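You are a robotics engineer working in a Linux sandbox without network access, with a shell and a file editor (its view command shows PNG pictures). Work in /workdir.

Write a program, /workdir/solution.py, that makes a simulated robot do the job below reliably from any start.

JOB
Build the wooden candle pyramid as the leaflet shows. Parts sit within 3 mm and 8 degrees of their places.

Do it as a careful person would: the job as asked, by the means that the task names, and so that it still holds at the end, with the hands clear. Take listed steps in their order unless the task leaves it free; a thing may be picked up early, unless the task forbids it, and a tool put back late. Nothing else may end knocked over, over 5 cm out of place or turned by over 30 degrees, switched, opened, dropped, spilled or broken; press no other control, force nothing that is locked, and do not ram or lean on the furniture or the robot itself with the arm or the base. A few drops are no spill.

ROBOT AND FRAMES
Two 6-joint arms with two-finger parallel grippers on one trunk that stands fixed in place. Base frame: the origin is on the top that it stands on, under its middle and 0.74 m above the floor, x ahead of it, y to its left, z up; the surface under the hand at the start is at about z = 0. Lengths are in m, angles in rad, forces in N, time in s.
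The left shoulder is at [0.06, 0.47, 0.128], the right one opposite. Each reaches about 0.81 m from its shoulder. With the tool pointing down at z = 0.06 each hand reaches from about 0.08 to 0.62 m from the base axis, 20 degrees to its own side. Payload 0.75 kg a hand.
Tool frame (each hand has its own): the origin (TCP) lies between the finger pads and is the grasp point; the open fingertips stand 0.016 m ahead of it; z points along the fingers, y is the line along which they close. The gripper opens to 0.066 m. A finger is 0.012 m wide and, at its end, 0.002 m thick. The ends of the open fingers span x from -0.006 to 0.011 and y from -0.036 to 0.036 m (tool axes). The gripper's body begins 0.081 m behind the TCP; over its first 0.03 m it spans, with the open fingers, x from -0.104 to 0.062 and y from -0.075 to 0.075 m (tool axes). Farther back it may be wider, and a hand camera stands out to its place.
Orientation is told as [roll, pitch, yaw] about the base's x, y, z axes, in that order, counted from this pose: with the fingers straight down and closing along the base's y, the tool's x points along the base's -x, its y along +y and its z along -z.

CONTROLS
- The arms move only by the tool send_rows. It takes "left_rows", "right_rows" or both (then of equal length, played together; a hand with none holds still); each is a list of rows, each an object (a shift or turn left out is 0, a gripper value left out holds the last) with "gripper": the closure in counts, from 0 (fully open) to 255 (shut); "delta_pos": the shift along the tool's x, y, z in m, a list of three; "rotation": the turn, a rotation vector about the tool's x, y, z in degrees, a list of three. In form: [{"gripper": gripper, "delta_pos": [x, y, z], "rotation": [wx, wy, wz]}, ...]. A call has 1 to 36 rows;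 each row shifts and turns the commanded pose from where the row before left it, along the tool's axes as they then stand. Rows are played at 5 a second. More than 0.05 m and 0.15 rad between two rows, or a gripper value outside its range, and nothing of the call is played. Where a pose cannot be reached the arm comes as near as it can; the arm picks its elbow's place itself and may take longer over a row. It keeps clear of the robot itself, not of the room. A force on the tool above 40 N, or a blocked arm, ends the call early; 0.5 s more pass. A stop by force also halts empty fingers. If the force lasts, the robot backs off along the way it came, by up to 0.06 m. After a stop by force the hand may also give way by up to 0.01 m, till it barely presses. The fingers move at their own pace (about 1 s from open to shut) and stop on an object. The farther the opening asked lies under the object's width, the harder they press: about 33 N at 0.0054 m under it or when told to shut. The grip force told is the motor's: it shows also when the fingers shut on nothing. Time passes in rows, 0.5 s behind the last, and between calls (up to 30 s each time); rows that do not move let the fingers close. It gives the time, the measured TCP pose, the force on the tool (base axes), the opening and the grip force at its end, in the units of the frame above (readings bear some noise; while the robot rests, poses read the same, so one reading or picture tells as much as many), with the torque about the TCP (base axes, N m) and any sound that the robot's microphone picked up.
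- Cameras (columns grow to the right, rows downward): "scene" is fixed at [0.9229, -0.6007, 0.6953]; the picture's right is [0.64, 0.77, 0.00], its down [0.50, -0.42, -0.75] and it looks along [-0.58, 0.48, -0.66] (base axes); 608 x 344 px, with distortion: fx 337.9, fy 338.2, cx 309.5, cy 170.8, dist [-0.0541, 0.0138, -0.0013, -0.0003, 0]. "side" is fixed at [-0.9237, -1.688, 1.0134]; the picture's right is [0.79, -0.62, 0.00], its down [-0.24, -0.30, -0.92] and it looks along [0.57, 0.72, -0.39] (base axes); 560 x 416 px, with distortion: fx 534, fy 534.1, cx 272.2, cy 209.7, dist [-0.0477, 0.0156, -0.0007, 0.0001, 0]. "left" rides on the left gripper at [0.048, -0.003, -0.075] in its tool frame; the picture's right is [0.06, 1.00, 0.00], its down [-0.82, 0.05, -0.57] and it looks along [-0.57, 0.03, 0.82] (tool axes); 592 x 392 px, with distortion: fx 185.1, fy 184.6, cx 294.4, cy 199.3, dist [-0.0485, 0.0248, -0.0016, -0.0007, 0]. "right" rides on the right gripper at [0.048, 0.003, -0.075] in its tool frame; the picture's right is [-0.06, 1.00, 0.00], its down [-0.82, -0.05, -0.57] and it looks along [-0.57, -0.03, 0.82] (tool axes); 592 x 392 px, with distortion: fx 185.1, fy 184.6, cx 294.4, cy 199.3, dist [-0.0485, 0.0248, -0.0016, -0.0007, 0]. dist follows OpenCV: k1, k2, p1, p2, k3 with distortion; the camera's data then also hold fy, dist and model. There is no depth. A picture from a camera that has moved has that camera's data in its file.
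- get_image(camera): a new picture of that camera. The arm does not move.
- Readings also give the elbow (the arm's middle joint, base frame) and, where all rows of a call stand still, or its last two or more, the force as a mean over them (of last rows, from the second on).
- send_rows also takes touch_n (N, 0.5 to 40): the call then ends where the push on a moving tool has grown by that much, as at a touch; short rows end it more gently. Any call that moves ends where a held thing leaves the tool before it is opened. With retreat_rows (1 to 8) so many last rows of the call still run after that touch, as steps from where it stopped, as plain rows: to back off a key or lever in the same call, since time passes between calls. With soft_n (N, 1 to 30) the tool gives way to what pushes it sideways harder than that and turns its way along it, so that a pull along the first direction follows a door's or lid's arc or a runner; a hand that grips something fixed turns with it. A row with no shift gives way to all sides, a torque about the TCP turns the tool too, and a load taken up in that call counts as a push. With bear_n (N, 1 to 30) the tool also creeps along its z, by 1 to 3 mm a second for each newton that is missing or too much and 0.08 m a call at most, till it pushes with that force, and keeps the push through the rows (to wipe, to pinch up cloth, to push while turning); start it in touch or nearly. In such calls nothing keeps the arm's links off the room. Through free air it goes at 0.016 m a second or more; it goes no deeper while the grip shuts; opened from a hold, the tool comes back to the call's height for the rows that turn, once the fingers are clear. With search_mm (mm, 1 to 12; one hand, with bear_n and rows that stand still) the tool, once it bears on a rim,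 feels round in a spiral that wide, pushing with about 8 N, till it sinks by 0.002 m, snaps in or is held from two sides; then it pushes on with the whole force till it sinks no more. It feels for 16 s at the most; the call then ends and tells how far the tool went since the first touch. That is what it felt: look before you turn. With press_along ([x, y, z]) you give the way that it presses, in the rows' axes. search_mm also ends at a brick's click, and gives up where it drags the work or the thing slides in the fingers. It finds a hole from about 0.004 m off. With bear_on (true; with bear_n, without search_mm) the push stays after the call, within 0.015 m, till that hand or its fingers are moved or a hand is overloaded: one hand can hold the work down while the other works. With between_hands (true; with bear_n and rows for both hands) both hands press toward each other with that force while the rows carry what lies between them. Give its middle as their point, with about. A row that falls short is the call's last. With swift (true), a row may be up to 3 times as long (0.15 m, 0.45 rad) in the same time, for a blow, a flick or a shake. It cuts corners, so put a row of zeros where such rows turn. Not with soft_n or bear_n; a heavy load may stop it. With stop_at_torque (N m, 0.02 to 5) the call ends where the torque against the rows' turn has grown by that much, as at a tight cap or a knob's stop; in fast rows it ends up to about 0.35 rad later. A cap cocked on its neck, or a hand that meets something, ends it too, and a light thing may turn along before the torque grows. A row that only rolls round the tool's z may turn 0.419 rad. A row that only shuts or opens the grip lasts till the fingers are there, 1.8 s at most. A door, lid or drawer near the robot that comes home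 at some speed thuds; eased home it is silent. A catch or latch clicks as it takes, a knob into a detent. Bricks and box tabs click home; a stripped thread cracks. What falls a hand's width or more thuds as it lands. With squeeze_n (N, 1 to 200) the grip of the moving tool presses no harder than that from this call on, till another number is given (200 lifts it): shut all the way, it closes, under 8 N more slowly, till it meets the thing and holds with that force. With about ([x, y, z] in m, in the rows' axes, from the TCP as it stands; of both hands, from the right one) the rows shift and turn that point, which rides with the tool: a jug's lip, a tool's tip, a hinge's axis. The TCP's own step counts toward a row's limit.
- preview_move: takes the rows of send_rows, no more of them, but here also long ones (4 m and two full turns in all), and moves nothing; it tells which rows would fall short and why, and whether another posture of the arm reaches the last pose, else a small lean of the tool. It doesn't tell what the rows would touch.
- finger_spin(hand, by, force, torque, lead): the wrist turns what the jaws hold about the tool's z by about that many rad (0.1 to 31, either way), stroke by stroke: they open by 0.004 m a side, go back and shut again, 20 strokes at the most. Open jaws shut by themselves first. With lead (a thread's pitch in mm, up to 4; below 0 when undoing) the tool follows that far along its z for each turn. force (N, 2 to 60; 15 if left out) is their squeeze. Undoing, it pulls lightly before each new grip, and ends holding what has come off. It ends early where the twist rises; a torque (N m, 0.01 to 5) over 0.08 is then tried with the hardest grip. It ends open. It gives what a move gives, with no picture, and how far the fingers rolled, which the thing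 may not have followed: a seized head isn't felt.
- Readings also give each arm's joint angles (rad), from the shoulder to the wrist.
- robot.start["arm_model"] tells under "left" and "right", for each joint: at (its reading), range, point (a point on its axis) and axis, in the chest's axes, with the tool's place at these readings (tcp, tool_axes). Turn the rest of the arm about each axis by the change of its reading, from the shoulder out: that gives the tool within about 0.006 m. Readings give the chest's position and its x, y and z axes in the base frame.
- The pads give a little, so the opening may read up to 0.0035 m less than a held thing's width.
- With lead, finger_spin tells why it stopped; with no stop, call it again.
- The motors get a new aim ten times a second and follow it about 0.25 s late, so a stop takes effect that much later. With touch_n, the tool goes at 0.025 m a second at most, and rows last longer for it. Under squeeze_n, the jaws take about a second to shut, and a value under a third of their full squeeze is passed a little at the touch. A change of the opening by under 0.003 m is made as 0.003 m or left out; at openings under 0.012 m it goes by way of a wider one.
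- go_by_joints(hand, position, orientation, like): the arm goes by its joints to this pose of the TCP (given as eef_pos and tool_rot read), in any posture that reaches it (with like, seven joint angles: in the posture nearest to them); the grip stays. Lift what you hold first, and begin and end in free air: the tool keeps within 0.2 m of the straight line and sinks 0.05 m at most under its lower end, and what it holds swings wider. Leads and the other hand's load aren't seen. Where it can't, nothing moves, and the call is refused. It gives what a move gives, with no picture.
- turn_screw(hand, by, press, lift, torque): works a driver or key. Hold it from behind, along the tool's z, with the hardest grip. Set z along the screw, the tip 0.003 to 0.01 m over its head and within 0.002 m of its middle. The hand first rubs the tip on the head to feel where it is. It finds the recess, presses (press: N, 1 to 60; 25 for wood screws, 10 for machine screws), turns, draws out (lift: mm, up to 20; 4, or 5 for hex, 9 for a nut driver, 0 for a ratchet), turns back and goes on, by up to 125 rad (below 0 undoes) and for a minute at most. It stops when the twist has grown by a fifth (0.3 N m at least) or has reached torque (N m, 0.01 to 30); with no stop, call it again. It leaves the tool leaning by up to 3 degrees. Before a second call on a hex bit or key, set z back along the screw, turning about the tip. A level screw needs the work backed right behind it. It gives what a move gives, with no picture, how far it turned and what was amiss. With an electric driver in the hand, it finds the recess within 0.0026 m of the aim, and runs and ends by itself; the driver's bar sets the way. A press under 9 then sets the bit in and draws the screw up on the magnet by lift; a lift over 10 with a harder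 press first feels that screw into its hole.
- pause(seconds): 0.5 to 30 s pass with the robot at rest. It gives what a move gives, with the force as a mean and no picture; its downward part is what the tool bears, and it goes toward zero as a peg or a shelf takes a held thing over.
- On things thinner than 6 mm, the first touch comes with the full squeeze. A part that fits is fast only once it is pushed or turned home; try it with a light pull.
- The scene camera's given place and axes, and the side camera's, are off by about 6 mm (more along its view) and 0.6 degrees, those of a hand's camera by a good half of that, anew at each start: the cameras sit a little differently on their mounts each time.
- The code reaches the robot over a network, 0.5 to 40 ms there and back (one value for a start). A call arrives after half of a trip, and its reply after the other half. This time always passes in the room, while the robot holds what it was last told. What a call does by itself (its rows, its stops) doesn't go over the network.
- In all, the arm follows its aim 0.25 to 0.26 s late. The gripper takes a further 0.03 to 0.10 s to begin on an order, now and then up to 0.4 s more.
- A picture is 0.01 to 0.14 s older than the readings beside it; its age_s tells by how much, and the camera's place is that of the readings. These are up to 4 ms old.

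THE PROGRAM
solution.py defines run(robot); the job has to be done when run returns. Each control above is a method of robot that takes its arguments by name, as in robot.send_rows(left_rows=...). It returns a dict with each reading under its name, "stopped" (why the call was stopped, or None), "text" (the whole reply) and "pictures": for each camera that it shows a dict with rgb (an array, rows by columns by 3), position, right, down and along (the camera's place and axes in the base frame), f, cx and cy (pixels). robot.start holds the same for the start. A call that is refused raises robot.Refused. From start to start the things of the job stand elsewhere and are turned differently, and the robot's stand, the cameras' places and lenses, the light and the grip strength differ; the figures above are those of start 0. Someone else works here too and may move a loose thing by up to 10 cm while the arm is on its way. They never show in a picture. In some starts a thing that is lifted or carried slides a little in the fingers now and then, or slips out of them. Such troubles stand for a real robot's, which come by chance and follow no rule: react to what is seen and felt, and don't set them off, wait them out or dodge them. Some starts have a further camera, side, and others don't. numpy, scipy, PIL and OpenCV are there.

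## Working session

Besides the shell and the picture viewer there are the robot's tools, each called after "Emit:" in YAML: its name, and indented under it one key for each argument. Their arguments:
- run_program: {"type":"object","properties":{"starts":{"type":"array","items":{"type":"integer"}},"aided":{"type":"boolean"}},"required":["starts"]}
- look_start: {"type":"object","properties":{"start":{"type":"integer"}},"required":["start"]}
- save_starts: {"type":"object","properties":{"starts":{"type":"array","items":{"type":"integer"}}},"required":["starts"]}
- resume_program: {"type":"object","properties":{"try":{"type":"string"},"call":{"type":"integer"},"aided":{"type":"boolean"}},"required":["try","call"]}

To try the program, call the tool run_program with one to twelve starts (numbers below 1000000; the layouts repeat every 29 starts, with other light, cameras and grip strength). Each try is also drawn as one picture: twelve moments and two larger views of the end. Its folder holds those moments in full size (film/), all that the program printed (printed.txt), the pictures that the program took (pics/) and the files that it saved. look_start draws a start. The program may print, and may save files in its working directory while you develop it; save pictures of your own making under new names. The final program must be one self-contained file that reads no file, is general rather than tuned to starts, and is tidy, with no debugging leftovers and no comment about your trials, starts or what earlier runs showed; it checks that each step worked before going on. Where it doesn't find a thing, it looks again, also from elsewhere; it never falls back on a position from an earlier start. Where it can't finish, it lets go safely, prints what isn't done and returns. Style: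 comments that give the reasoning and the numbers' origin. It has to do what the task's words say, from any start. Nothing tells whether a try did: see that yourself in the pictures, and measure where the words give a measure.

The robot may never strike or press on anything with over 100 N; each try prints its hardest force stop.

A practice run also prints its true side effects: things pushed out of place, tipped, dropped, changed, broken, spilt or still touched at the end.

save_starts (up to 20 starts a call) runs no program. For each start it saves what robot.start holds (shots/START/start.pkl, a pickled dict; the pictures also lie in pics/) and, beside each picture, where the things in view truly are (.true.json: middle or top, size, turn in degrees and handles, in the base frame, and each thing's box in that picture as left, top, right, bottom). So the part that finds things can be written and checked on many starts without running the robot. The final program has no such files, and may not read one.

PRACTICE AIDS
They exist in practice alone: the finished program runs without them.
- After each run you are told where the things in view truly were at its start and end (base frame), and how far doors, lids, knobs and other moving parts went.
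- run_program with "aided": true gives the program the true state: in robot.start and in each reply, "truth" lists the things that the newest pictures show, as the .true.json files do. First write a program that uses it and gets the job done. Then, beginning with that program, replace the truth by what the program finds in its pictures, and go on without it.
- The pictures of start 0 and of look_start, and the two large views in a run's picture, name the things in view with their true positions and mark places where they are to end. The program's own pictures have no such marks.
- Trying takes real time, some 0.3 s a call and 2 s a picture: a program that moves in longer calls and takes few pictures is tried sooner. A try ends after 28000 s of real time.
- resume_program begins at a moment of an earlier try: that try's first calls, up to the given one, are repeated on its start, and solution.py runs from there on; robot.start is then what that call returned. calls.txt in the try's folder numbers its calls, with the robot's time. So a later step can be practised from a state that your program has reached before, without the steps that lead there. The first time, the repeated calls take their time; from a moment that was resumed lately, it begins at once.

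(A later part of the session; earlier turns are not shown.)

```bash
cd /workdir; python3 -c "
import cv2,pickle,numpy as np
for g in range(0,20,6):
    ims=[]
    for s in range(g,min(g+6,20)):
        d=pickle.load(open(f'shots/{s}/start.pkl','rb'))
        im=d['pictures']['scene']['rgb'][:,:,::-1].copy()
        print(s,im.shape,list(d['pictures']), d['pictures']['scene']['position'], d['pictures']['scene']['f'], d['pictures']['left']['f'],d['pictures']['left']['rgb'].shape)
        im=cv2.resize(im,(912,516),interpolation=cv2.INTER_CUBIC)
        cv2.putText(im,str(s),(10,30),0,1,(255,255,255),2)
        ims.append(im)
    while len(ims)<6: ims.append(np.zeros_like(ims[0]))
    cv2.imwrite(f'v/scenes{g}.png',np.vstack([np.hstack(ims[i:i+2]) for i in (0,2,4)]))
"
```

```text
0 (344, 608, 3) ['scene', 'right', 'left', 'side'] [ 0.9229 -0.6007  0.6953] 337.9 185.1 (392, 592, 3)
1 (344, 608, 3) ['scene', 'right', 'left', 'side'] [-0.6213  0.9483  1.4094] 442.3 185.1 (392, 592, 3)
2 (344, 608, 3) ['scene', 'right', 'left', 'side'] [-0.3287  0.9263  1.5467] 442.3 185.1 (392, 592, 3)
3 (344, 608, 3) ['scene', 'right', 'left', 'side'] [1.3347 0.019  1.0051] 442.3 185.1 (392, 592, 3)
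4 (344, 608, 3) ['scene', 'right', 'left', 'side'] [ 0.8576 -0.4198  0.9112] 299.5 185.1 (392, 592, 3)
5 (344, 608, 3) ['scene', 'right', 'left', 'side'] [ 1.0935 -0.4597  0.7828] 353.2 185.1 (392, 592, 3)
6 (344, 608, 3) ['scene', 'right', 'left', 'side'] [-0.5839 -0.9403  0.9566] 442.3 185.1 (392, 592, 3)
7 (344, 608, 3) ['scene', 'right', 'left', 'side'] [0.1574 0.8928 1.1159] 442.2 185.1 (392, 592, 3)
8 (344, 608, 3) ['scene', 'right', 'left', 'side'] [-0.4467 -1.1721  1.1098] 442.3 185.1 (392, 592, 3)
9 (344, 608, 3) ['scene', 'right', 'left', 'side'] [ 1.3337 -0.2858  1.0178] 442.3 185.1 (392, 592, 3)
10 (344, 608, 3) ['scene', 'right', 'left', 'side'] [0.9444 0.5953 0.6752] 404.8 185.1 (392, 592, 3)
11 (344, 608, 3) ['scene', 'right', 'left', 'side'] [0.0683 0.3822 1.0038] 313.7 185.1 (392, 592, 3)
12 (344, 608, 3) ['scene', 'right', 'left', 'side'] [ 1.0331 -0.0575  0.7957] 411.3 185.1 (392, 592, 3)
13 (344, 608, 3) ['scene', 'right', 'left', 'side'] [0.0608 0.6576 0.9438] 339.1 185.1 (392, 592, 3)
14 (344, 608, 3) ['scene', 'right', 'left', 'side'] [0.9696 0.2146 0.8821] 442.3 185.1 (392, 592, 3)
15 (344, 608, 3) ['scene', 'right', 'left', 'side'] [-0.1502 -0.6487  0.9079] 416.3 185.1 (392, 592, 3)
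16 (344, 608, 3) ['scene', 'right', 'left', 'side'] [-0.2922 -0.7918  1.1709] 442.3 185.1 (392, 592, 3)
17 (344, 608, 3) ['scene', 'right', 'left', 'side'] [ 1.1971 -0.4681  1.0824] 442.3 185.1 (392, 592, 3)
18 (344, 608, 3) ['scene', 'right', 'left', 'side'] [ 1.052  -0.226   0.7313] 416.2 185.1 (392, 592, 3)
19 (344, 608, 3) ['scene', 'right', 'left', 'side'] [-0.486  -0.556   0.7173] 419.3 185.1 (392, 592, 3)
```

View /workdir/v/scenes0.png

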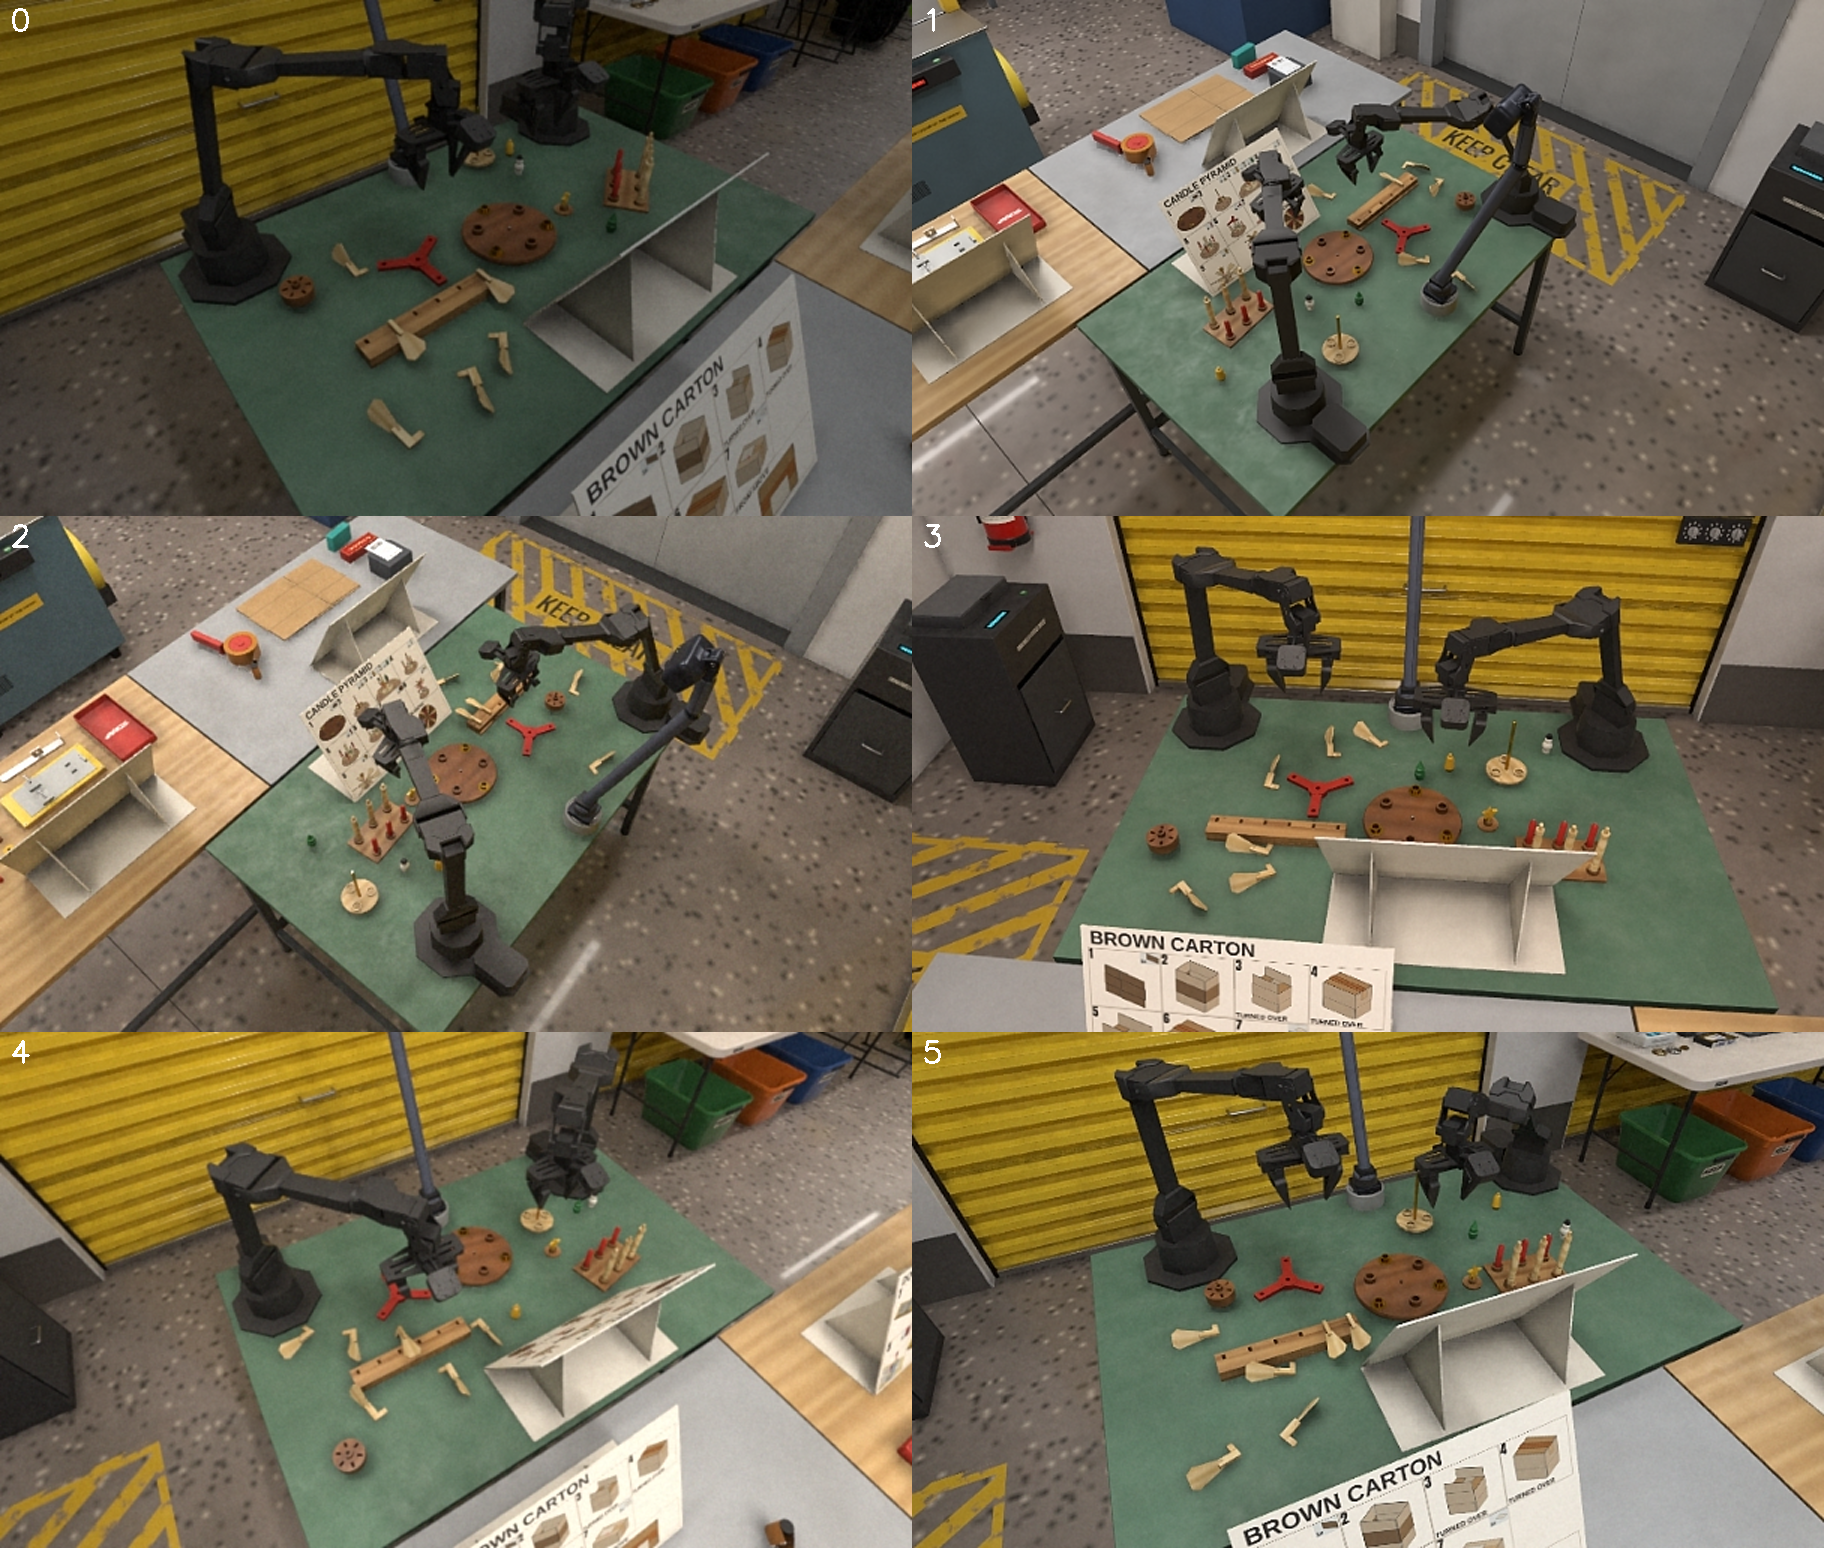

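View /workdir/v/scenes6.png

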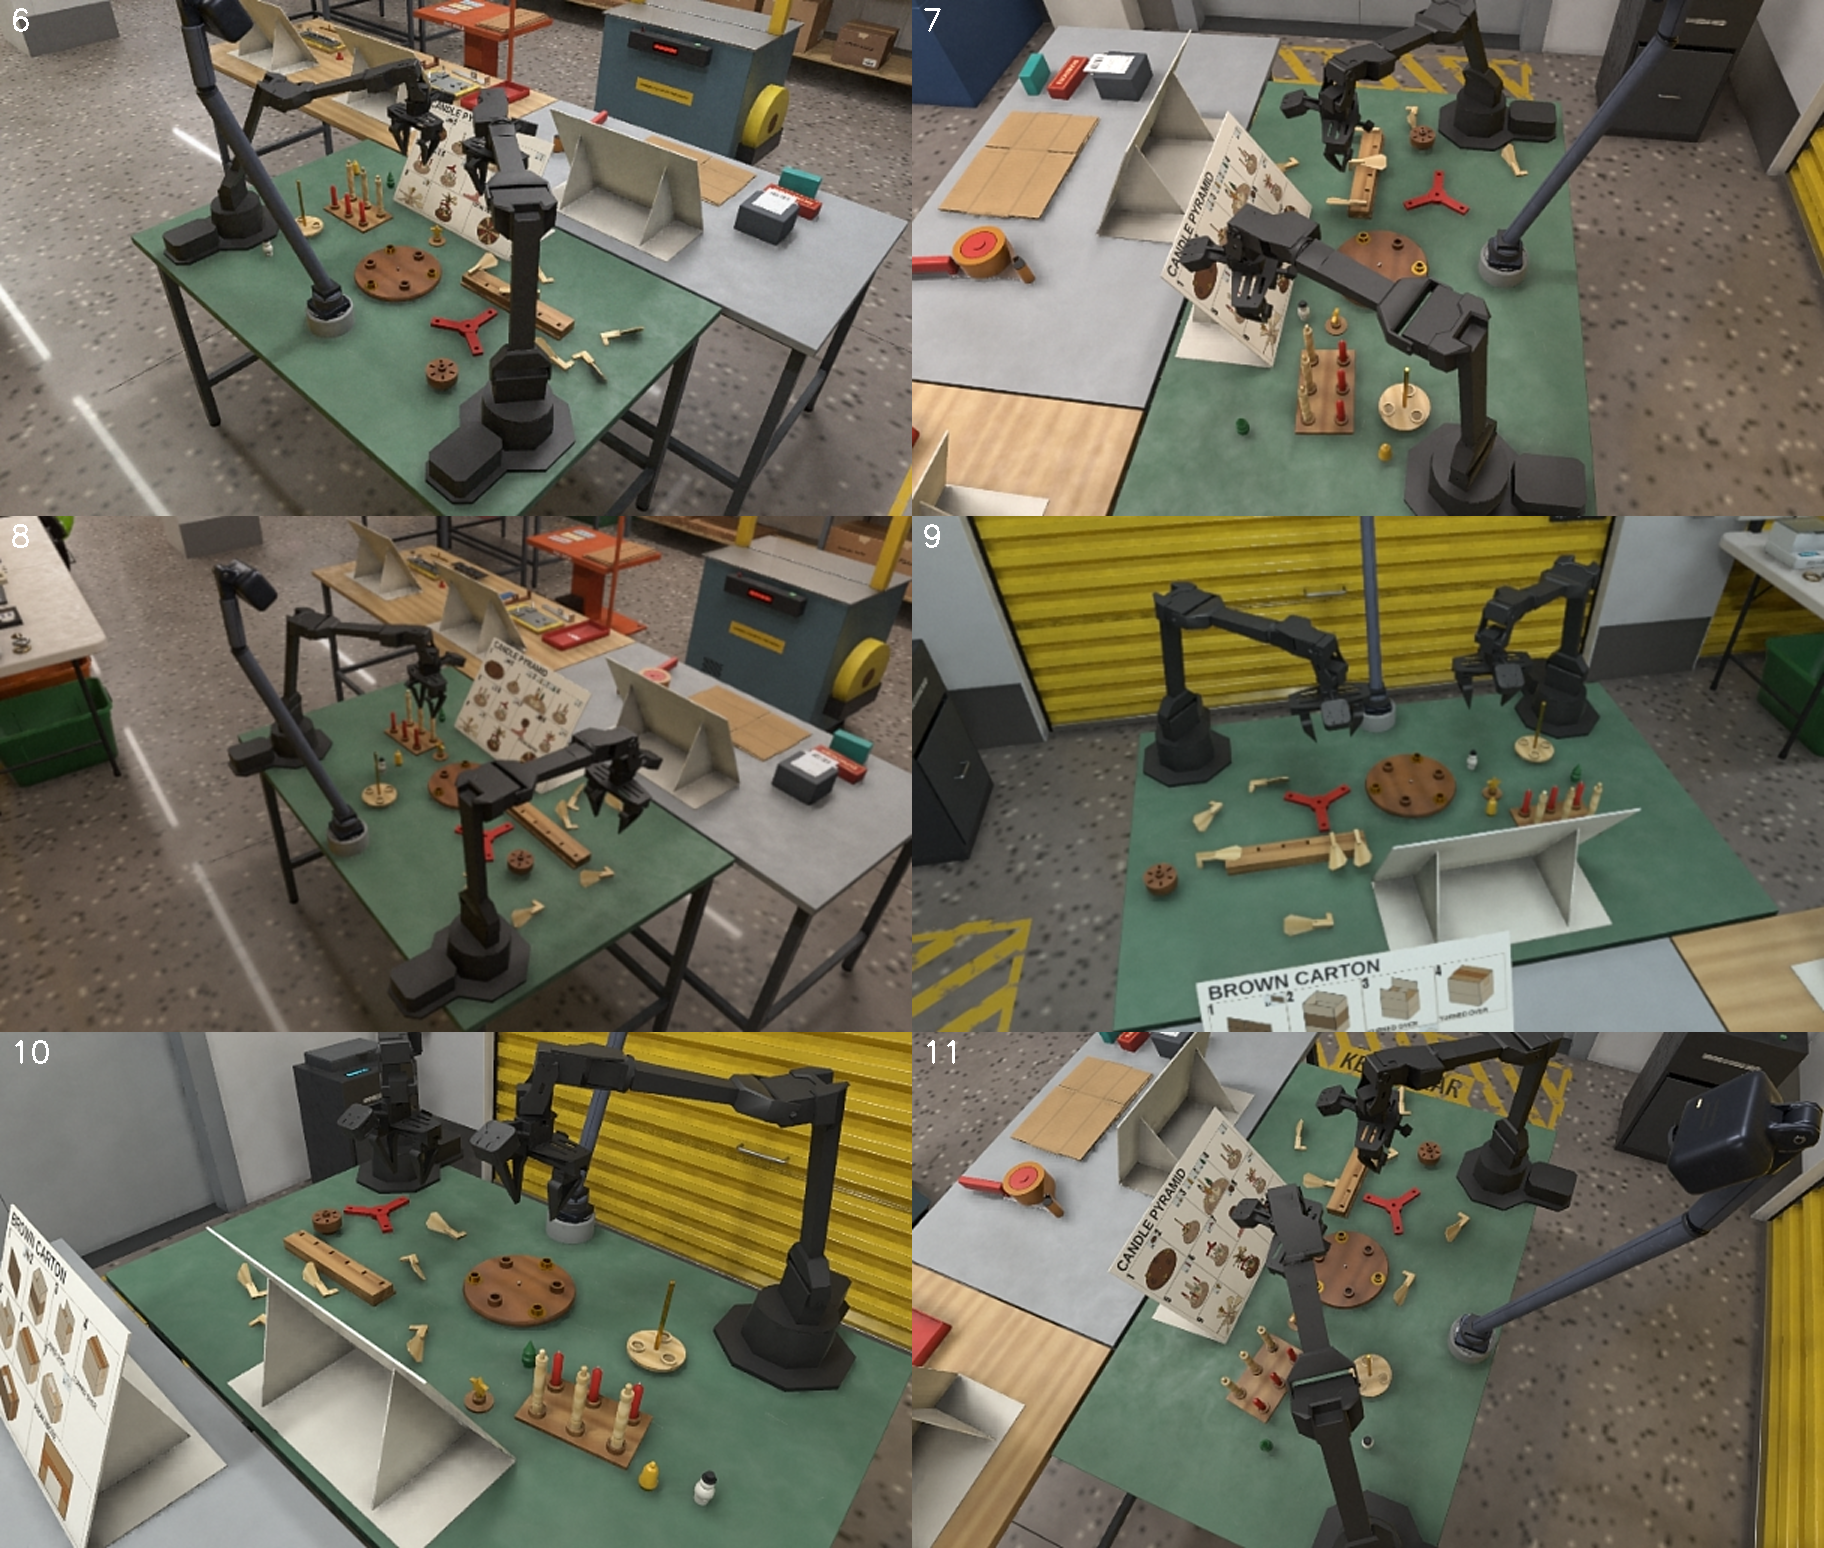

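```bash
cd /workdir; cat > lay.py <<'E'
import json,glob,sys
def truth(s):
    T={}
    for f in glob.glob(f'shots/{s}/pics/*.true.json'):
        for t in json.load(open(f))['things']:
            T[(t['name'],tuple(t['centre']))]=t
    return sorted(T.values(),key=lambda t:t['name'])
if __name__=='__main__':
  for s in range(0,31):
    print('--',s, end=' ')
    for t in truth(s):
        n=t['name'].split()[-1][:4]
        print(f"{n}({t['centre'][0]*1000:.0f},{t['centre'][1]*1000:.0f}" + (f",z{t['centre'][2]*1000:.0f},y{t['yaw']:.0f},t{t['tilt']}" if n=='vane' else f",y{t['yaw']:.0f}" if n in('base','turn','yoke','star') else '')+')',end=' ') if n not in('cand',) else None
    print()
E
python3 lay.py; python3 -c "
from lay import *
S=set()
for s in range(40):
    for t in truth(s): S.add((t['name'],tuple(t['size']),tuple(k for k in t if k!='box')))
for x in sorted(S): print(x)
"
```

```text
-- 0 bell(88,264) tree(468,210) snow(169,220) base(336,25,y-92) turn(55,179,y-84) yoke(300,-179,y-89) hub(228,-411) pill(383,437) pill(417,387) pill(451,338) vane(450,-125,z26,y0,t0) vane(560,-209,z11,y-40,t85) vane(591,-290,z11,y-24,t85) 
-- 1 bell(260,547) tree(161,146) snow(250,244) base(316,66,y-94) turn(90,294,y97) yoke(251,-135,y-90) hub(170,-351) pill(395,457) pill(399,397) pill(404,337) vane(147,-72,z11,y40,t85) vane(-14,-94,z11,y163,t85) vane(293,-359,z11,y102,t85) 
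-- 2 bell(210,355) tree(520,510) snow(278,412) base(351,89,y-91) turn(312,545,y90) yoke(296,-152,y-91) hub(285,-290) pill(426,427) pill(430,367) pill(435,308) vane(450,-75,z26,y0,t0) vane(450,-125,z26,y0,t0) vane(53,-198,z11,y-107,t85) 
-- 3 bell(185,101) tree(219,35) snow(99,331) base(367,25,y-92) turn(189,230,y34) yoke(301,-185,y-90) hub(474,-469) pill(470,380) pill(470,320) pill(470,260) vane(86,-86,z11,y-131,t85) vane(121,-174,z11,y-171,t85) vane(539,-277,z11,y-56,t85) 
-- 4 bell(402,13) tree(191,382) snow(193,438) base(190,27,y-101) turn(170,251,y61) yoke(188,-203,y91) hub(520,-460) pill(407,387) pill(420,329) pill(433,270) vane(413,-77,z11,y2,t85) vane(279,-362,z11,y-20,t85) vane(346,-253,z20,y-2,t28) 
-- 5 bell(169,301) tree(254,178) snow(343,384) base(348,-65,y-90) turn(148,72,y42) yoke(218,-281,y77) hub(232,-431) pill(457,273) pill(450,214) pill(443,154) vane(452,-214,z26,y-1,t0) vane(451,-264,z26,y-1,t0) vane(458,-388,z11,y-108,t85) 
-- 6 bell(456,483) tree(479,352) snow(45,313) base(211,20,y-89) turn(173,339,y161) yoke(202,-230,y-92) hub(42,-298) pill(350,366) pill(350,306) pill(351,246) vane(347,-123,z26,y1,t0) vane(334,-248,z27,y126,t6) vane(453,-211,z11,y65,t85) 
-- 7 bell(200,439) tree(457,421) snow(393,168) base(257,36,y-88) turn(176,347,y112) yoke(163,-185,y-61) hub(198,-370) pill(345,390) pill(352,330) pill(359,271) vane(350,-125,z26,y0,t0) vane(-31,-330,z11,y-69,t85) vane(530,-245,z11,y43,t85) 
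-- 8 bell(272,220) tree(504,347) snow(214,211) base(365,17,y-94) turn(150,112,y94) yoke(300,-185,y-90) hub(288,-318) pill(404,377) pill(409,317) pill(414,258) vane(210,-434,z11,y-177,t85) vane(415,-438,z11,y167,t85) vane(505,-240,z11,y65,t85) 
-- 9 bell(379,178) tree(312,407) snow(223,184) base(265,26,y6) turn(199,350,y-172) yoke(301,-185,y-90) hub(454,-514) pill(460,367) pill(460,307) pill(461,247) vane(450,-125,z26,y0,t0) vane(450,-175,z26,y0,t0) vane(414,-403,z20,y81,t28) 
-- 10 bell(449,440) tree(375,187) snow(421,502) base(240,56,y-89) turn(223,325,y-83) yoke(210,-350,y91) hub(343,-380) pill(430,380) pill(441,321) pill(452,262) vane(174,-194,z11,y-90,t85) vane(471,-235,z11,y-101,t85) vane(323,-140,z11,y56,t85) 
-- 11 bell(476,-87) tree(323,365) snow(133,285) base(328,-67,y-91) turn(180,153,y37) yoke(299,-276,y-91) hub(249,-457) pill(423,288) pill(414,229) pill(405,170) vane(382,-628,z11,y-65,t85) vane(120,-274,z11,y68,t85) vane(488,-283,z11,y13,t85) 
-- 12 bell(219,160) tree(284,239) snow(548,292) base(345,-79,y-95) turn(313,110,y-80) yoke(300,-285,y-90) hub(127,-87) pill(468,294) pill(467,234) pill(467,174) vane(430,-288,z27,y-124,t6) vane(331,-439,z11,y-13,t85) vane(542,-474,z11,y-75,t85) 
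-- 13 bell(238,360) tree(367,506) snow(316,337) base(291,53,y0) turn(286,259,y179) yoke(300,-175,y-82) hub(163,-289) pill(468,386) pill(471,326) pill(473,266) vane(340,-463,z11,y-99,t85) vane(450,-175,z26,y0,t0) vane(490,-10,z11,y92,t85) 
-- 14 bell(430,114) tree(313,211) snow(191,420) base(340,-20,y-90) turn(135,311,y104) yoke(196,-220,y-171) hub(213,-417) pill(377,391) pill(379,331) pill(381,271) vane(167,42,z11,y-17,t85) vane(557,-223,z11,y46,t85) vane(593,-383,z11,y-13,t85) 
-- 15 bell(238,284) tree(197,492) snow(548,472) base(361,79,y-89) turn(91,281,y-177) yoke(250,-199,y1) hub(80,-220) pill(452,443) pill(442,384) pill(433,325) vane(450,-75,z26,y0,t0) vane(622,-366,z11,y-40,t85) vane(582,-183,z11,y-57,t85) 
-- 16 bell(134,315) tree(335,344) snow(288,142) base(239,-49,y171) turn(190,172,y132) yoke(207,-286,y19) hub(643,-347) pill(471,272) pill(472,212) pill(474,152) vane(265,-524,z11,y153,t85) vane(445,-128,z11,y-118,t85) vane(523,-327,z11,y-52,t85) 
-- 17 bell(306,505) tree(430,151) snow(261,361) base(290,47,y-90) turn(303,219,y91) yoke(303,-205,y-85) hub(263,-345) pill(456,395) pill(465,336) pill(474,277) vane(468,-105,z26,y-1,t0) vane(559,-265,z11,y-36,t85) vane(68,-215,z11,y-146,t85) 
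-- 18 bell(190,417) tree(543,407) snow(225,531) base(210,109,y-180) turn(150,326,y55) yoke(242,-123,y-91) hub(274,-264) pill(386,433) pill(372,375) pill(358,316) vane(386,79,z11,y79,t85) vane(260,-420,z11,y-2,t85) vane(518,-148,z11,y-95,t85) 
-- 19 bell(445,500) tree(73,108) snow(227,403) base(240,80,y-90) turn(36,211,y0) yoke(159,-139,y-32) hub(215,-281) pill(382,414) pill(373,355) pill(365,295) vane(325,-99,z27,y-178,t5) vane(50,-310,z11,y-36,t85) vane(348,-155,z26,y1,t0) 
-- 20 bell(331,399) tree(205,-149) snow(420,125) base(340,-20,y-90) turn(204,219,y-102) yoke(300,-218,y-90) hub(169,-355) pill(470,327) pill(469,267) pill(468,207) vane(632,-209,z11,y88,t85) vane(468,-209,z11,y-96,t85) vane(450,-274,z26,y-1,t0) 
-- 21 bell(242,411) tree(260,165) snow(477,337) base(275,23,y-88) turn(217,272,y78) yoke(82,-291,y10) hub(243,-441) pill(414,388) pill(396,331) pill(377,274) vane(400,-125,z26,y0,t0) vane(400,-175,z26,y0,t0) vane(531,-246,z11,y67,t85) 
-- 22 bell(132,290) tree(182,192) snow(326,348) base(352,81,y-95) turn(569,463,y-63) yoke(301,-135,y-90) hub(211,-412) pill(470,430) pill(470,370) pill(470,310) vane(603,-218,z11,y-25,t85) vane(432,-139,z27,y150,t6) vane(313,-355,z11,y-175,t85) 
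-- 23 bell(208,415) tree(357,331) snow(165,332) base(297,41,y-89) turn(295,239,y86) yoke(273,-184,y-89) hub(267,-325) pill(475,389) pill(474,329) pill(473,269) vane(568,-224,z11,y-134,t85) vane(435,-149,z28,y150,t23) vane(353,-501,z11,y-31,t85) 
-- 24 bell(473,529) tree(165,219) snow(275,436) base(369,85,y-92) turn(229,535,y-144) yoke(295,-120,y-97) hub(436,-408) pill(404,454) pill(418,395) pill(431,337) vane(450,-75,z26,y0,t0) vane(100,-50,z11,y-76,t85) vane(560,-244,z11,y20,t85) 
-- 25 bell(294,319) tree(302,442) snow(224,243) base(394,22,y92) turn(576,400,y165) yoke(301,-185,y-90) hub(190,-356) pill(416,387) pill(420,327) pill(425,267) vane(154,28,z11,y21,t85) vane(603,-233,z11,y-29,t85) vane(428,-148,z27,y-127,t4) 
-- 26 bell(278,332) tree(529,427) snow(280,242) base(333,19,y-90) turn(144,217,y-51) yoke(300,-185,y-90) hub(203,-362) pill(431,395) pill(415,337) pill(399,280) vane(450,-125,z26,y0,t0) vane(533,-183,z11,y122,t85) vane(382,-420,z12,y26,t16) 
-- 27 bell(321,280) tree(431,343) snow(231,350) base(338,-85,y-92) turn(167,114,y-12) yoke(300,-285,y-90) hub(306,-422) pill(470,280) pill(470,220) pill(470,160) vane(100,-63,z11,y114,t85) vane(197,-269,z11,y42,t85) vane(438,-358,z21,y-163,t30) 
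-- 28 bell(253,339) tree(309,227) snow(254,493) base(311,84,y89) turn(50,254,y-75) yoke(185,-174,y79) hub(151,-321) pill(379,469) pill(385,409) pill(391,350) vane(399,-455,z11,y-77,t85) vane(400,-125,z26,y0,t0) vane(529,-192,z11,y-25,t85) 
-- 29 bell(88,264) tree(468,210) snow(169,220) base(336,25,y-92) turn(55,179,y-84) yoke(301,-179,y-89) hub(228,-411) pill(383,437) pill(417,388) pill(451,338) vane(450,-125,z26,y0,t0) vane(560,-209,z11,y-40,t85) vane(591,-290,z11,y-24,t85) 
-- 30 bell(261,547) tree(161,145) snow(250,244) base(316,66,y-94) turn(90,294,y97) yoke(250,-135,y-90) hub(169,-351) pill(395,457) pill(400,397) pill(404,337) vane(147,-72,z11,y40,t85) vane(-14,-94,z11,y163,t85) vane(293,-359,z11,y102,t85) 
('little bell', (0.024, 0.024, 0.048), ('name', 'centre', 'size', 'yaw', 'tilt', 'foot_top_z'))
('little fir tree', (0.024, 0.024, 0.052), ('name', 'centre', 'size', 'yaw', 'tilt', 'foot_top_z'))
('little snowman', (0.023, 0.023, 0.052), ('name', 'centre', 'size', 'yaw', 'tilt', 'foot_top_z'))
('pyramid base', (0.206, 0.206, 0.031), ('name', 'centre', 'size', 'yaw', 'tilt', 'foot_top_z'))
('pyramid turntable', (0.092, 0.092, 0.15), ('name', 'centre', 'size', 'yaw', 'tilt', 'foot_top_z'))
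('red candle', (0.014, 0.014, 0.07), ('name', 'centre', 'size', 'yaw', 'tilt', 'foot_top_z'))
('three-armed yoke', (0.151, 0.131, 0.014), ('name', 'centre', 'size', 'yaw', 'tilt', 'foot_top_z'))
('vane hub', (0.062, 0.062, 0.048), ('name', 'centre', 'size', 'yaw', 'tilt', 'foot_top_z'))
('wooden pillar', (0.016, 0.016, 0.122), ('name', 'centre', 'size', 'yaw', 'tilt', 'foot_top_z'))
('wooden vane', (0.09, 0.036, 0.036), ('name', 'centre', 'size', 'yaw', 'tilt', 'foot_top_z'))
```

```bash
cd /workdir; mkdir -p dev; cat > dev/x0.py <<'E'
import numpy as np, pickle, time, os, sys
from scipy.spatial.transform import Rotation as Rot
R0=np.diag([-1.,1,-1])
def rpy2R(r): return Rot.from_euler('xyz',r).as_matrix()@R0
def R2rpy(R): return Rot.from_matrix(R@R0).as_euler('xyz')
LOG=[]
class H:
    def __init__(s,robot,side):
        s.r=robot; s.side=side; s.last=robot.start
        s.p,s.R=s.meas()
    def meas(s):
        return np.array(s.last[s.side+'_eef_pos']),rpy2R(s.last[s.side+'_tool_rot'])
    def go(s,p,R,grip=None,step=0.03,hold=0,**kw):
        p=np.array(p,float)
        rv=Rot.from_matrix(s.R.T@R).as_rotvec()
        n=int(max(1,np.ceil(np.linalg.norm(p-s.p)/step),np.ceil(np.linalg.norm(rv)/0.12)))
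        rows=[];Rc=s.R
        for i in range(n):
            row=dict(delta_pos=(Rc.T@(p-s.p)/n).tolist(),rotation=np.degrees(rv/n).tolist())
            if grip is not None: row['gripper']=grip
            rows.append(row); Rc=Rc@Rot.from_rotvec(rv/n).as_matrix()
        rows+=[dict(delta_pos=[0,0,0])]*hold
        t=time.time()
        s.last=s.r.send_rows(**{s.side+'_rows':rows},**kw)
        s.p,s.R=p,R
        m,Rm=s.meas()
        print(s.side,'cmd',p.round(4),'err',((m-p)*1000).round(1),np.degrees(Rot.from_matrix(Rm@R.T).as_rotvec()).round(2),s.last['stopped'],list(s.last.get('pictures',{})),round(time.time()-t,2),s.last['clock'],s.last[s.side+'_ft_force'])
        return s.last
    def pic(s,name=None):
        t=time.time()
        r=s.r.get_image(camera=name or s.side)
        LOG.append(r); print('pic',round(time.time()-t,2),r.get('clock'))
        return r
def run(robot):
    print(os.getcwd(),os.cpu_count(),[m for m in dir(robot) if not m.startswith('_')])
    L=H(robot,'left');Rr=H(robot,'right')
    r=Rr.go([0.25,-0.35,0.25],rpy2R([0,0,0]))
    print(r['text'])
    r=L.go([0.40,0.1,0.25],rpy2R([0,-0.7,0]))
    r=L.pic()
    print(r['text'],list(r))
    for p in ([0.50,0.2,0.27],[0.50,0.1,0.27],[0.5,0.0,0.27],[0.46,0.0,0.19],[0.46,0.1,0.19],[0.46,0.2,0.19],[0.43,0.2,0.13],[0.43,0.1,0.13],[0.43,0.0,0.13]):
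        L.go(p,rpy2R([0,-0.9,0])); L.pic()
    for i in range(3):
        L.go(L.p,L.R)
    pickle.dump(LOG,open('log.pkl','wb'))
E
cp dev/x0.py solution.py
```

```text
(no output)
```

Emit:
run_program:
  starts: [0]
  aided: true

```text
start 0: the program ran to its end; ended at 18 s after 24 calls; force stops 0; side effects: none; picture: runs/004_start0/film.png
truly, at the start (base frame, m): pyramid base middle [0.336, 0.025, 0.016], turned -92.0 degrees; wooden pillar middle [0.383, 0.437, 0.069], turned -55.0 degrees; red candle middle [0.333, 0.403, 0.043], turned -55.0 degrees; wooden pillar middle [0.417, 0.387, 0.069], turned -55.0 degrees; red candle middle [0.367, 0.353, 0.043], turned -55.0 degrees; wooden pillar middle [0.451, 0.338, 0.069], turned -55.0 degrees; red candle middle [0.401, 0.304, 0.043], turned -55.0 degrees; pyramid turntable middle [0.055, 0.179, 0.075], turned -84.0 degrees; little fir tree middle [0.468, 0.21, 0.026], turned 101.0 degrees; little snowman middle [0.169, 0.22, 0.026], turned -24.0 degrees; little bell middle [0.088, 0.264, 0.024], turned 156.0 degrees; three-armed yoke middle [0.3, -0.179, 0.007], turned -89.0 degrees; vane hub middle [0.228, -0.411, 0.024], turned -108.0 degrees; wooden vane middle [0.45, -0.125, 0.026], turned 0.0 degrees; wooden vane middle [0.56, -0.209, 0.011], turned -40.0 degrees; wooden vane middle [0.591, -0.29, 0.011], turned -24.0 degrees
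truly, at the end (base frame, m): pyramid base middle [0.336, 0.025, 0.016], turned -92.0 degrees; wooden pillar middle [0.383, 0.437, 0.069], turned -55.0 degrees; red candle middle [0.333, 0.403, 0.043], turned -55.0 degrees; wooden pillar middle [0.417, 0.387, 0.069], turned -55.0 degrees; red candle middle [0.367, 0.353, 0.043], turned -55.0 degrees; wooden pillar middle [0.451, 0.338, 0.069], turned -55.0 degrees; red candle middle [0.401, 0.304, 0.043], turned -55.0 degrees; pyramid turntable middle [0.055, 0.179, 0.075], turned -84.0 degrees; little fir tree middle [0.468, 0.21, 0.026], turned 101.0 degrees; little snowman middle [0.169, 0.22, 0.026], turned -24.0 degrees; little bell middle [0.088, 0.264, 0.024], turned 156.0 degrees; three-armed yoke middle [0.3, -0.179, 0.007], turned -89.0 degrees; vane hub middle [0.228, -0.411, 0.024], turned -108.0 degrees; wooden vane middle [0.45, -0.125, 0.026], turned 0.0 degrees; wooden vane middle [0.56, -0.209, 0.011], turned -40.0 degrees; wooden vane middle [0.591, -0.29, 0.011], turned -24.0 degrees
/workdir/runs/004_start0 2 ['Refused', 'start']
right cmd [ 0.25 -0.35  0.25] err [ 2.7  0.2 -0.6] [ 0.29  0.11 -0.  ] None [] 1.54 2.4 [3.4, 3.0, 1.3]
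clock: 2.4
left_eef_pos: [0.3355, 0.1144, 0.2367]
left_tool_rot: [0.009, 0.007, 0.0]
left_ft_force: [2.7, -2.7, 2.2]
left_moment: [0.15, 0.11, -0.01]
left_finger_gap: 0.066
left_gripper_force: 0.0
left_joint angles: [0.911, 0.337, 0.0, 1.082, 0.002, 1.733, 0.911]
left_elbow: [0.155, 0.3472, 0.391]
right_eef_pos: [0.2527, -0.3498, 0.2494]
right_tool_rot: [0.005, 0.002, 0.0]
right_ft_force: [3.4, 3.0, 1.3]
right_moment: [0.03, -0.07, -0.03]
right_finger_gap: 0.066
right_gripper_force: 0.2
right_joint angles: [0.553, -0.435, 0.0, 1.925, 0.005, 1.649, 0.553]
right_elbow: [-0.001, -0.508, 0.4251]
right joints allow a turn about the tool's z of: [2.443, -3.491]
chest position: [0.0002, 0.0001, 0.128]
chest axes: [[1.0, 0.0, 0.0], [0.0, 1.0, 0.0], [0.0, 0.0, 1.0]]
left cmd [0.4  0.1  0.25] err [  0.5  -2.7 -10.9] [1.07 1.43 0.36] None [] 1.0 4.1 [3.5, -7.0, 1.9]
pic 0.94 None
taken ['stopped', 'text', 'taken', 'truth', 'pictures']
left cmd [0.5  0.2  0.27] err [ -0.9  -3.  -10.5] [0.44 1.37 0.25] None [] 0.8 5.6 [5.4, -4.8, 1.6]
pic 0.98 None
left cmd [0.5  0.1  0.27] err [-2.4  3.5  3.3] [-0.25  0.34 -0.08] None [] 0.68 6.9 [-3.5, 5.1, -2.1]
pic 0.67 None
left cmd [0.5  0.   0.27] err [0.  6.3 2.5] [-0.07 -0.17 -0.09] None [] 0.86 8.4 [-1.6, 3.1, -0.1]
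pic 0.64 None
left cmd [0.46 0.   0.19] err [  1.2   3.5 -18.7] [1.79 1.23 0.29] None [] 0.86 9.7 [4.9, -10.1, 0.5]
pic 0.64 None
left cmd [0.46 0.1  0.19] err [ -2.3   0.5 -11. ] [1.16 1.02 0.11] None [] 0.72 11.0 [3.0, -6.7, 0.1]
pic 0.88 None
left cmd [0.46 0.2  0.19] err [-0.4  0.2 -8. ] [0.43 0.97 0.42] None [] 0.67 12.3 [4.0, -4.0, 0.4]
pic 0.64 None
left cmd [0.43 0.2  0.13] err [1.4 2.7 9. ] [-1.13 -0.48  0.28] None [] 0.67 13.5 [0.2, -0.5, 0.8]
pic 0.55 None
left cmd [0.43 0.1  0.13] err [-0.9  6.4  3.3] [-0.53 -0.12 -0.16] None [] 0.79 14.8 [-2.9, 4.2, -0.8]
pic 0.76 None
left cmd [0.43 0.   0.13] err [-0.5  5.5  2. ] [-0.32 -0.17 -0.23] None [] 0.73 16.1 [-2.3, 6.9, -0.4]
pic 0.97 None
left cmd [0.43 0.   0.13] err [0.1 4.5 2.4] [-0.43 -0.12 -0.14] None [] 0.42 16.9 [-2.0, 6.9, -1.1]
left cmd [0.43 0.   0.13] err [0.1 4.4 2.5] [-0.43 -0.12 -0.14] None [] 0.43 17.6 [-2.2, 7.4, -0.9]
left cmd [0.43 0.   0.13] err [0.1 4.3 2.6] [-0.43 -0.12 -0.02] None [] 0.35 18.3 [-2.4, 7.2, 0.1]
```

```bash
cd /workdir; ls -la runs/004_start0 runs/004_start0/pics | head -50; head -c 600 runs/004_start0/calls.txt; python3 -c "
import cv2,pickle,numpy as np
L=pickle.load(open('runs/004_start0/log.pkl','rb'))
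print(L[0]['text'],L[0]['taken'])
ims=[r['pictures']['left']['rgb'][::-1,::-1,::-1] for r in L[1:10]]
cv2.imwrite('v/a.png',np.vstack([np.hstack(ims[i:i+3]) for i in (0,3,6)]))
"
```

```text
runs/004_start0:
total 8104
drwxr-xr-x 4 agent agent    4096 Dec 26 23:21 .
drwxr-xr-x 4 agent agent    4096 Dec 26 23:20 ..
-rw-r--r-- 1 agent agent     460 Jan  1  1970 calls.txt
drwxr-xr-x 2 agent agent    4096 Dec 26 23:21 film
-rw-r--r-- 1 agent agent 1276474 Jan  1  1970 film.png
-rw-r--r-- 1 agent agent 6990215 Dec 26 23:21 log.pkl
drwxr-xr-x 2 agent agent    4096 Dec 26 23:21 pics
-rw-r--r-- 1 agent agent    2424 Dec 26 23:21 printed.txt
-rw-r--r-- 1 agent agent    2152 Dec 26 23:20 solution.py

runs/004_start0/pics:
total 4940
drwxr-xr-x 2 agent agent   4096 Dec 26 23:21 .
drwxr-xr-x 4 agent agent   4096 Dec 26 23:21 ..
-rw-r--r-- 1 agent agent    277 Jan  1  1970 000_left.json
-rw-r--r-- 1 agent agent 356584 Jan  1  1970 000_left.png
-rw-r--r-- 1 agent agent    281 Jan  1  1970 000_right.json
-rw-r--r-- 1 agent agent 293932 Jan  1  1970 000_right.png
-rw-r--r-- 1 agent agent    278 Jan  1  1970 000_scene.json
-rw-r--r-- 1 agent agent 315792 Jan  1  1970 000_scene.png
-rw-r--r-- 1 agent agent    277 Jan  1  1970 000_side.json
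-rw-r--r-- 1 agent agent 436985 Jan  1  1970 000_side.png
-rw-r--r-- 1 agent agent    279 Jan  1  1970 003_left.json
-rw-r--r-- 1 agent agent 357305 Jan  1  1970 003_left.png
-rw-r--r-- 1 agent agent    278 Jan  1  1970 006_left.json
-rw-r--r-- 1 agent agent 360287 Jan  1  1970 006_left.png
-rw-r--r-- 1 agent agent    278 Jan  1  1970 008_left.json
-rw-r--r-- 1 agent agent 358038 Jan  1  1970 008_left.png
-rw-r--r-- 1 agent agent    279 Jan  1  1970 010_left.json
-rw-r--r-- 1 agent agent 358097 Jan  1  1970 010_left.png
-rw-r--r-- 1 agent agent    275 Jan  1  1970 012_left.json
-rw-r--r-- 1 agent agent 358464 Jan  1  1970 012_left.png
-rw-r--r-- 1 agent agent    279 Jan  1  1970 015_left.json
-rw-r--r-- 1 agent agent 357969 Jan  1  1970 015_left.png
-rw-r--r-- 1 agent agent    276 Jan  1  1970 017_left.json
-rw-r--r-- 1 agent agent 355519 Jan  1  1970 017_left.png
-rw-r--r-- 1 agent agent    278 Jan  1  1970 019_left.json
-rw-r--r-- 1 agent agent 352188 Jan  1  1970 019_left.png
-rw-r--r-- 1 agent agent    279 Jan  1  1970 021_left.json
-rw-r--r-- 1 agent agent 351750 Jan  1  1970 021_left.png
-rw-r--r-- 1 agent agent    275 Jan  1  1970 024_left.json
-rw-r--r-- 1 agent agent 352293 Jan  1  1970 024_left.png
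1 2.4 s send_rows
2 4.1 s send_rows
3 4.1 s get_image
4 5.6 s send_rows
5 5.6 s get_image
6 6.9 s send_rows
7 7.0 s get_image
8 8.4 s send_rows
9 8.4 s get_image
10 9.7 s send_rows
11 9.7 s get_image
12 11.0 s send_rows
13 11.0 s get_image
14 12.3 s send_rows
15 12.3 s get_image
16 13.5 s send_rows
17 13.5 s get_image
18 14.8 s send_rows
19 14.8 s get_image
20 16.1 s send_rows
21 16.1 s get_image
22 16.9 s send_rows
23 17.6 s send_rows
24 18.3 s send_rows
taken 
```

View /workdir/v/a.png

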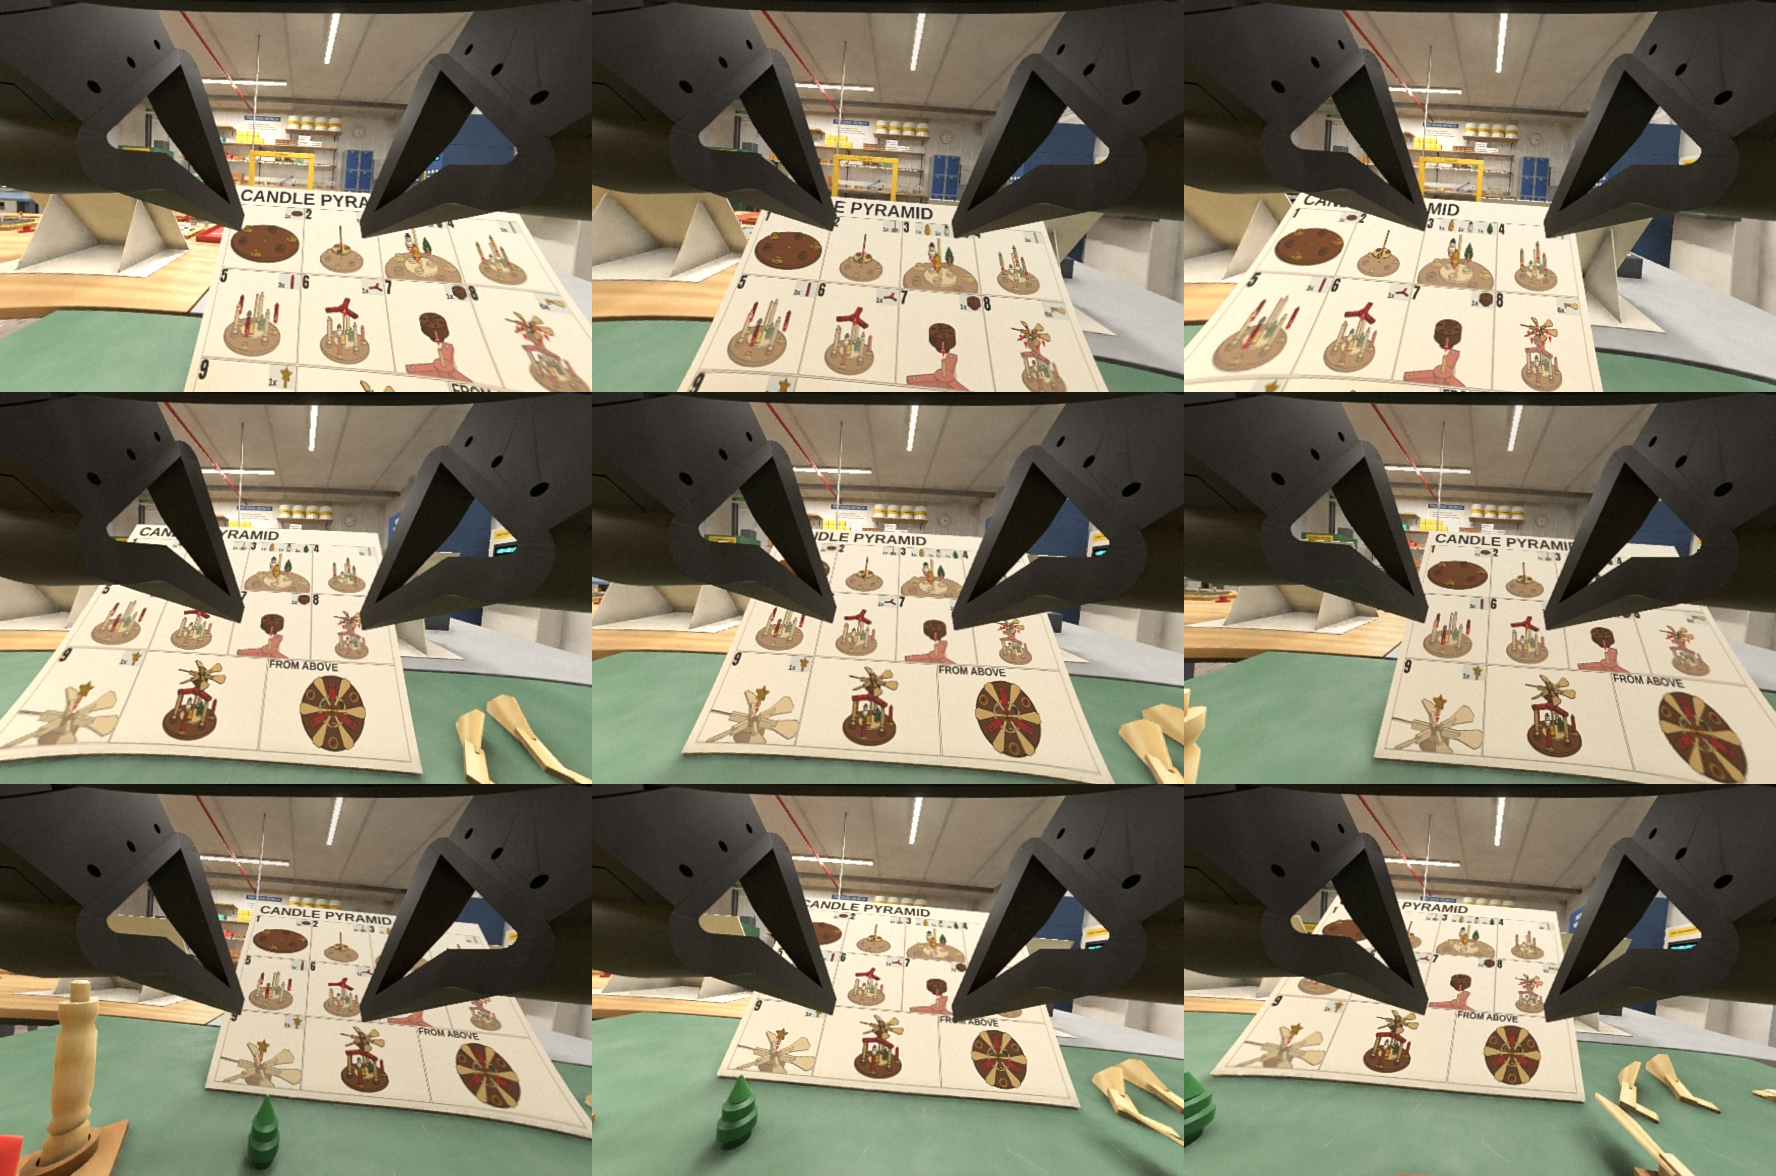

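```bash
cd /workdir; cat > dev/geo0.py <<'E'
import cv2,pickle,numpy as np
def rays(pic,uv):
    K=np.array([[pic['f'],0,pic['cx']],[0,pic['fy'],pic['cy']],[0,0,1]])
    n=cv2.undistortPointsIter(np.array(uv,float).reshape(-1,1,2),K,pic['dist'],None,None,(3,100,1e-9)).reshape(-1,2)
    R=np.array([pic['right'],pic['down'],pic['along']]).T
    d=np.c_[n,np.ones(len(n))]@R.T
    return d/np.linalg.norm(d,axis=1,keepdims=True)
def tri(obs):
    A=np.zeros((3,3));b=np.zeros(3)
    for pic,uv in obs:
        d=rays(pic,[uv])[0];M=np.eye(3)-np.outer(d,d);A+=M;b+=M@pic['position']
    return np.linalg.solve(A,b)
E
python3 -c "
import sys; sys.path.insert(0,'dev')
from geo0 import *
L=[r['pictures']['left'] for r in pickle.load(open('runs/004_start0/log.pkl','rb'))][1:]
def f(i,x,y): return (L[i],(591-(x-592*(i%3)),391-(y-392*(i//3))))
print(tri([f(3,422,773),f(7,1080,1106),f(8,1585,1101)]))
print(tri([f(4,683,753),f(5,1374,758),f(6,206,1087)]))
print(tri([f(1,1044,200),f(4,972,533),f(8,1567,905)]))
print(tri([f(0,240,185),f(5,1430,528)]))
"
```

```text
[ 0.53604362 -0.11050952 -0.00226112]
[0.52651147 0.2983145  0.01034127]
[ 0.65084985 -0.07514618  0.25494265]
[0.66748829 0.29043907 0.25640805]
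```

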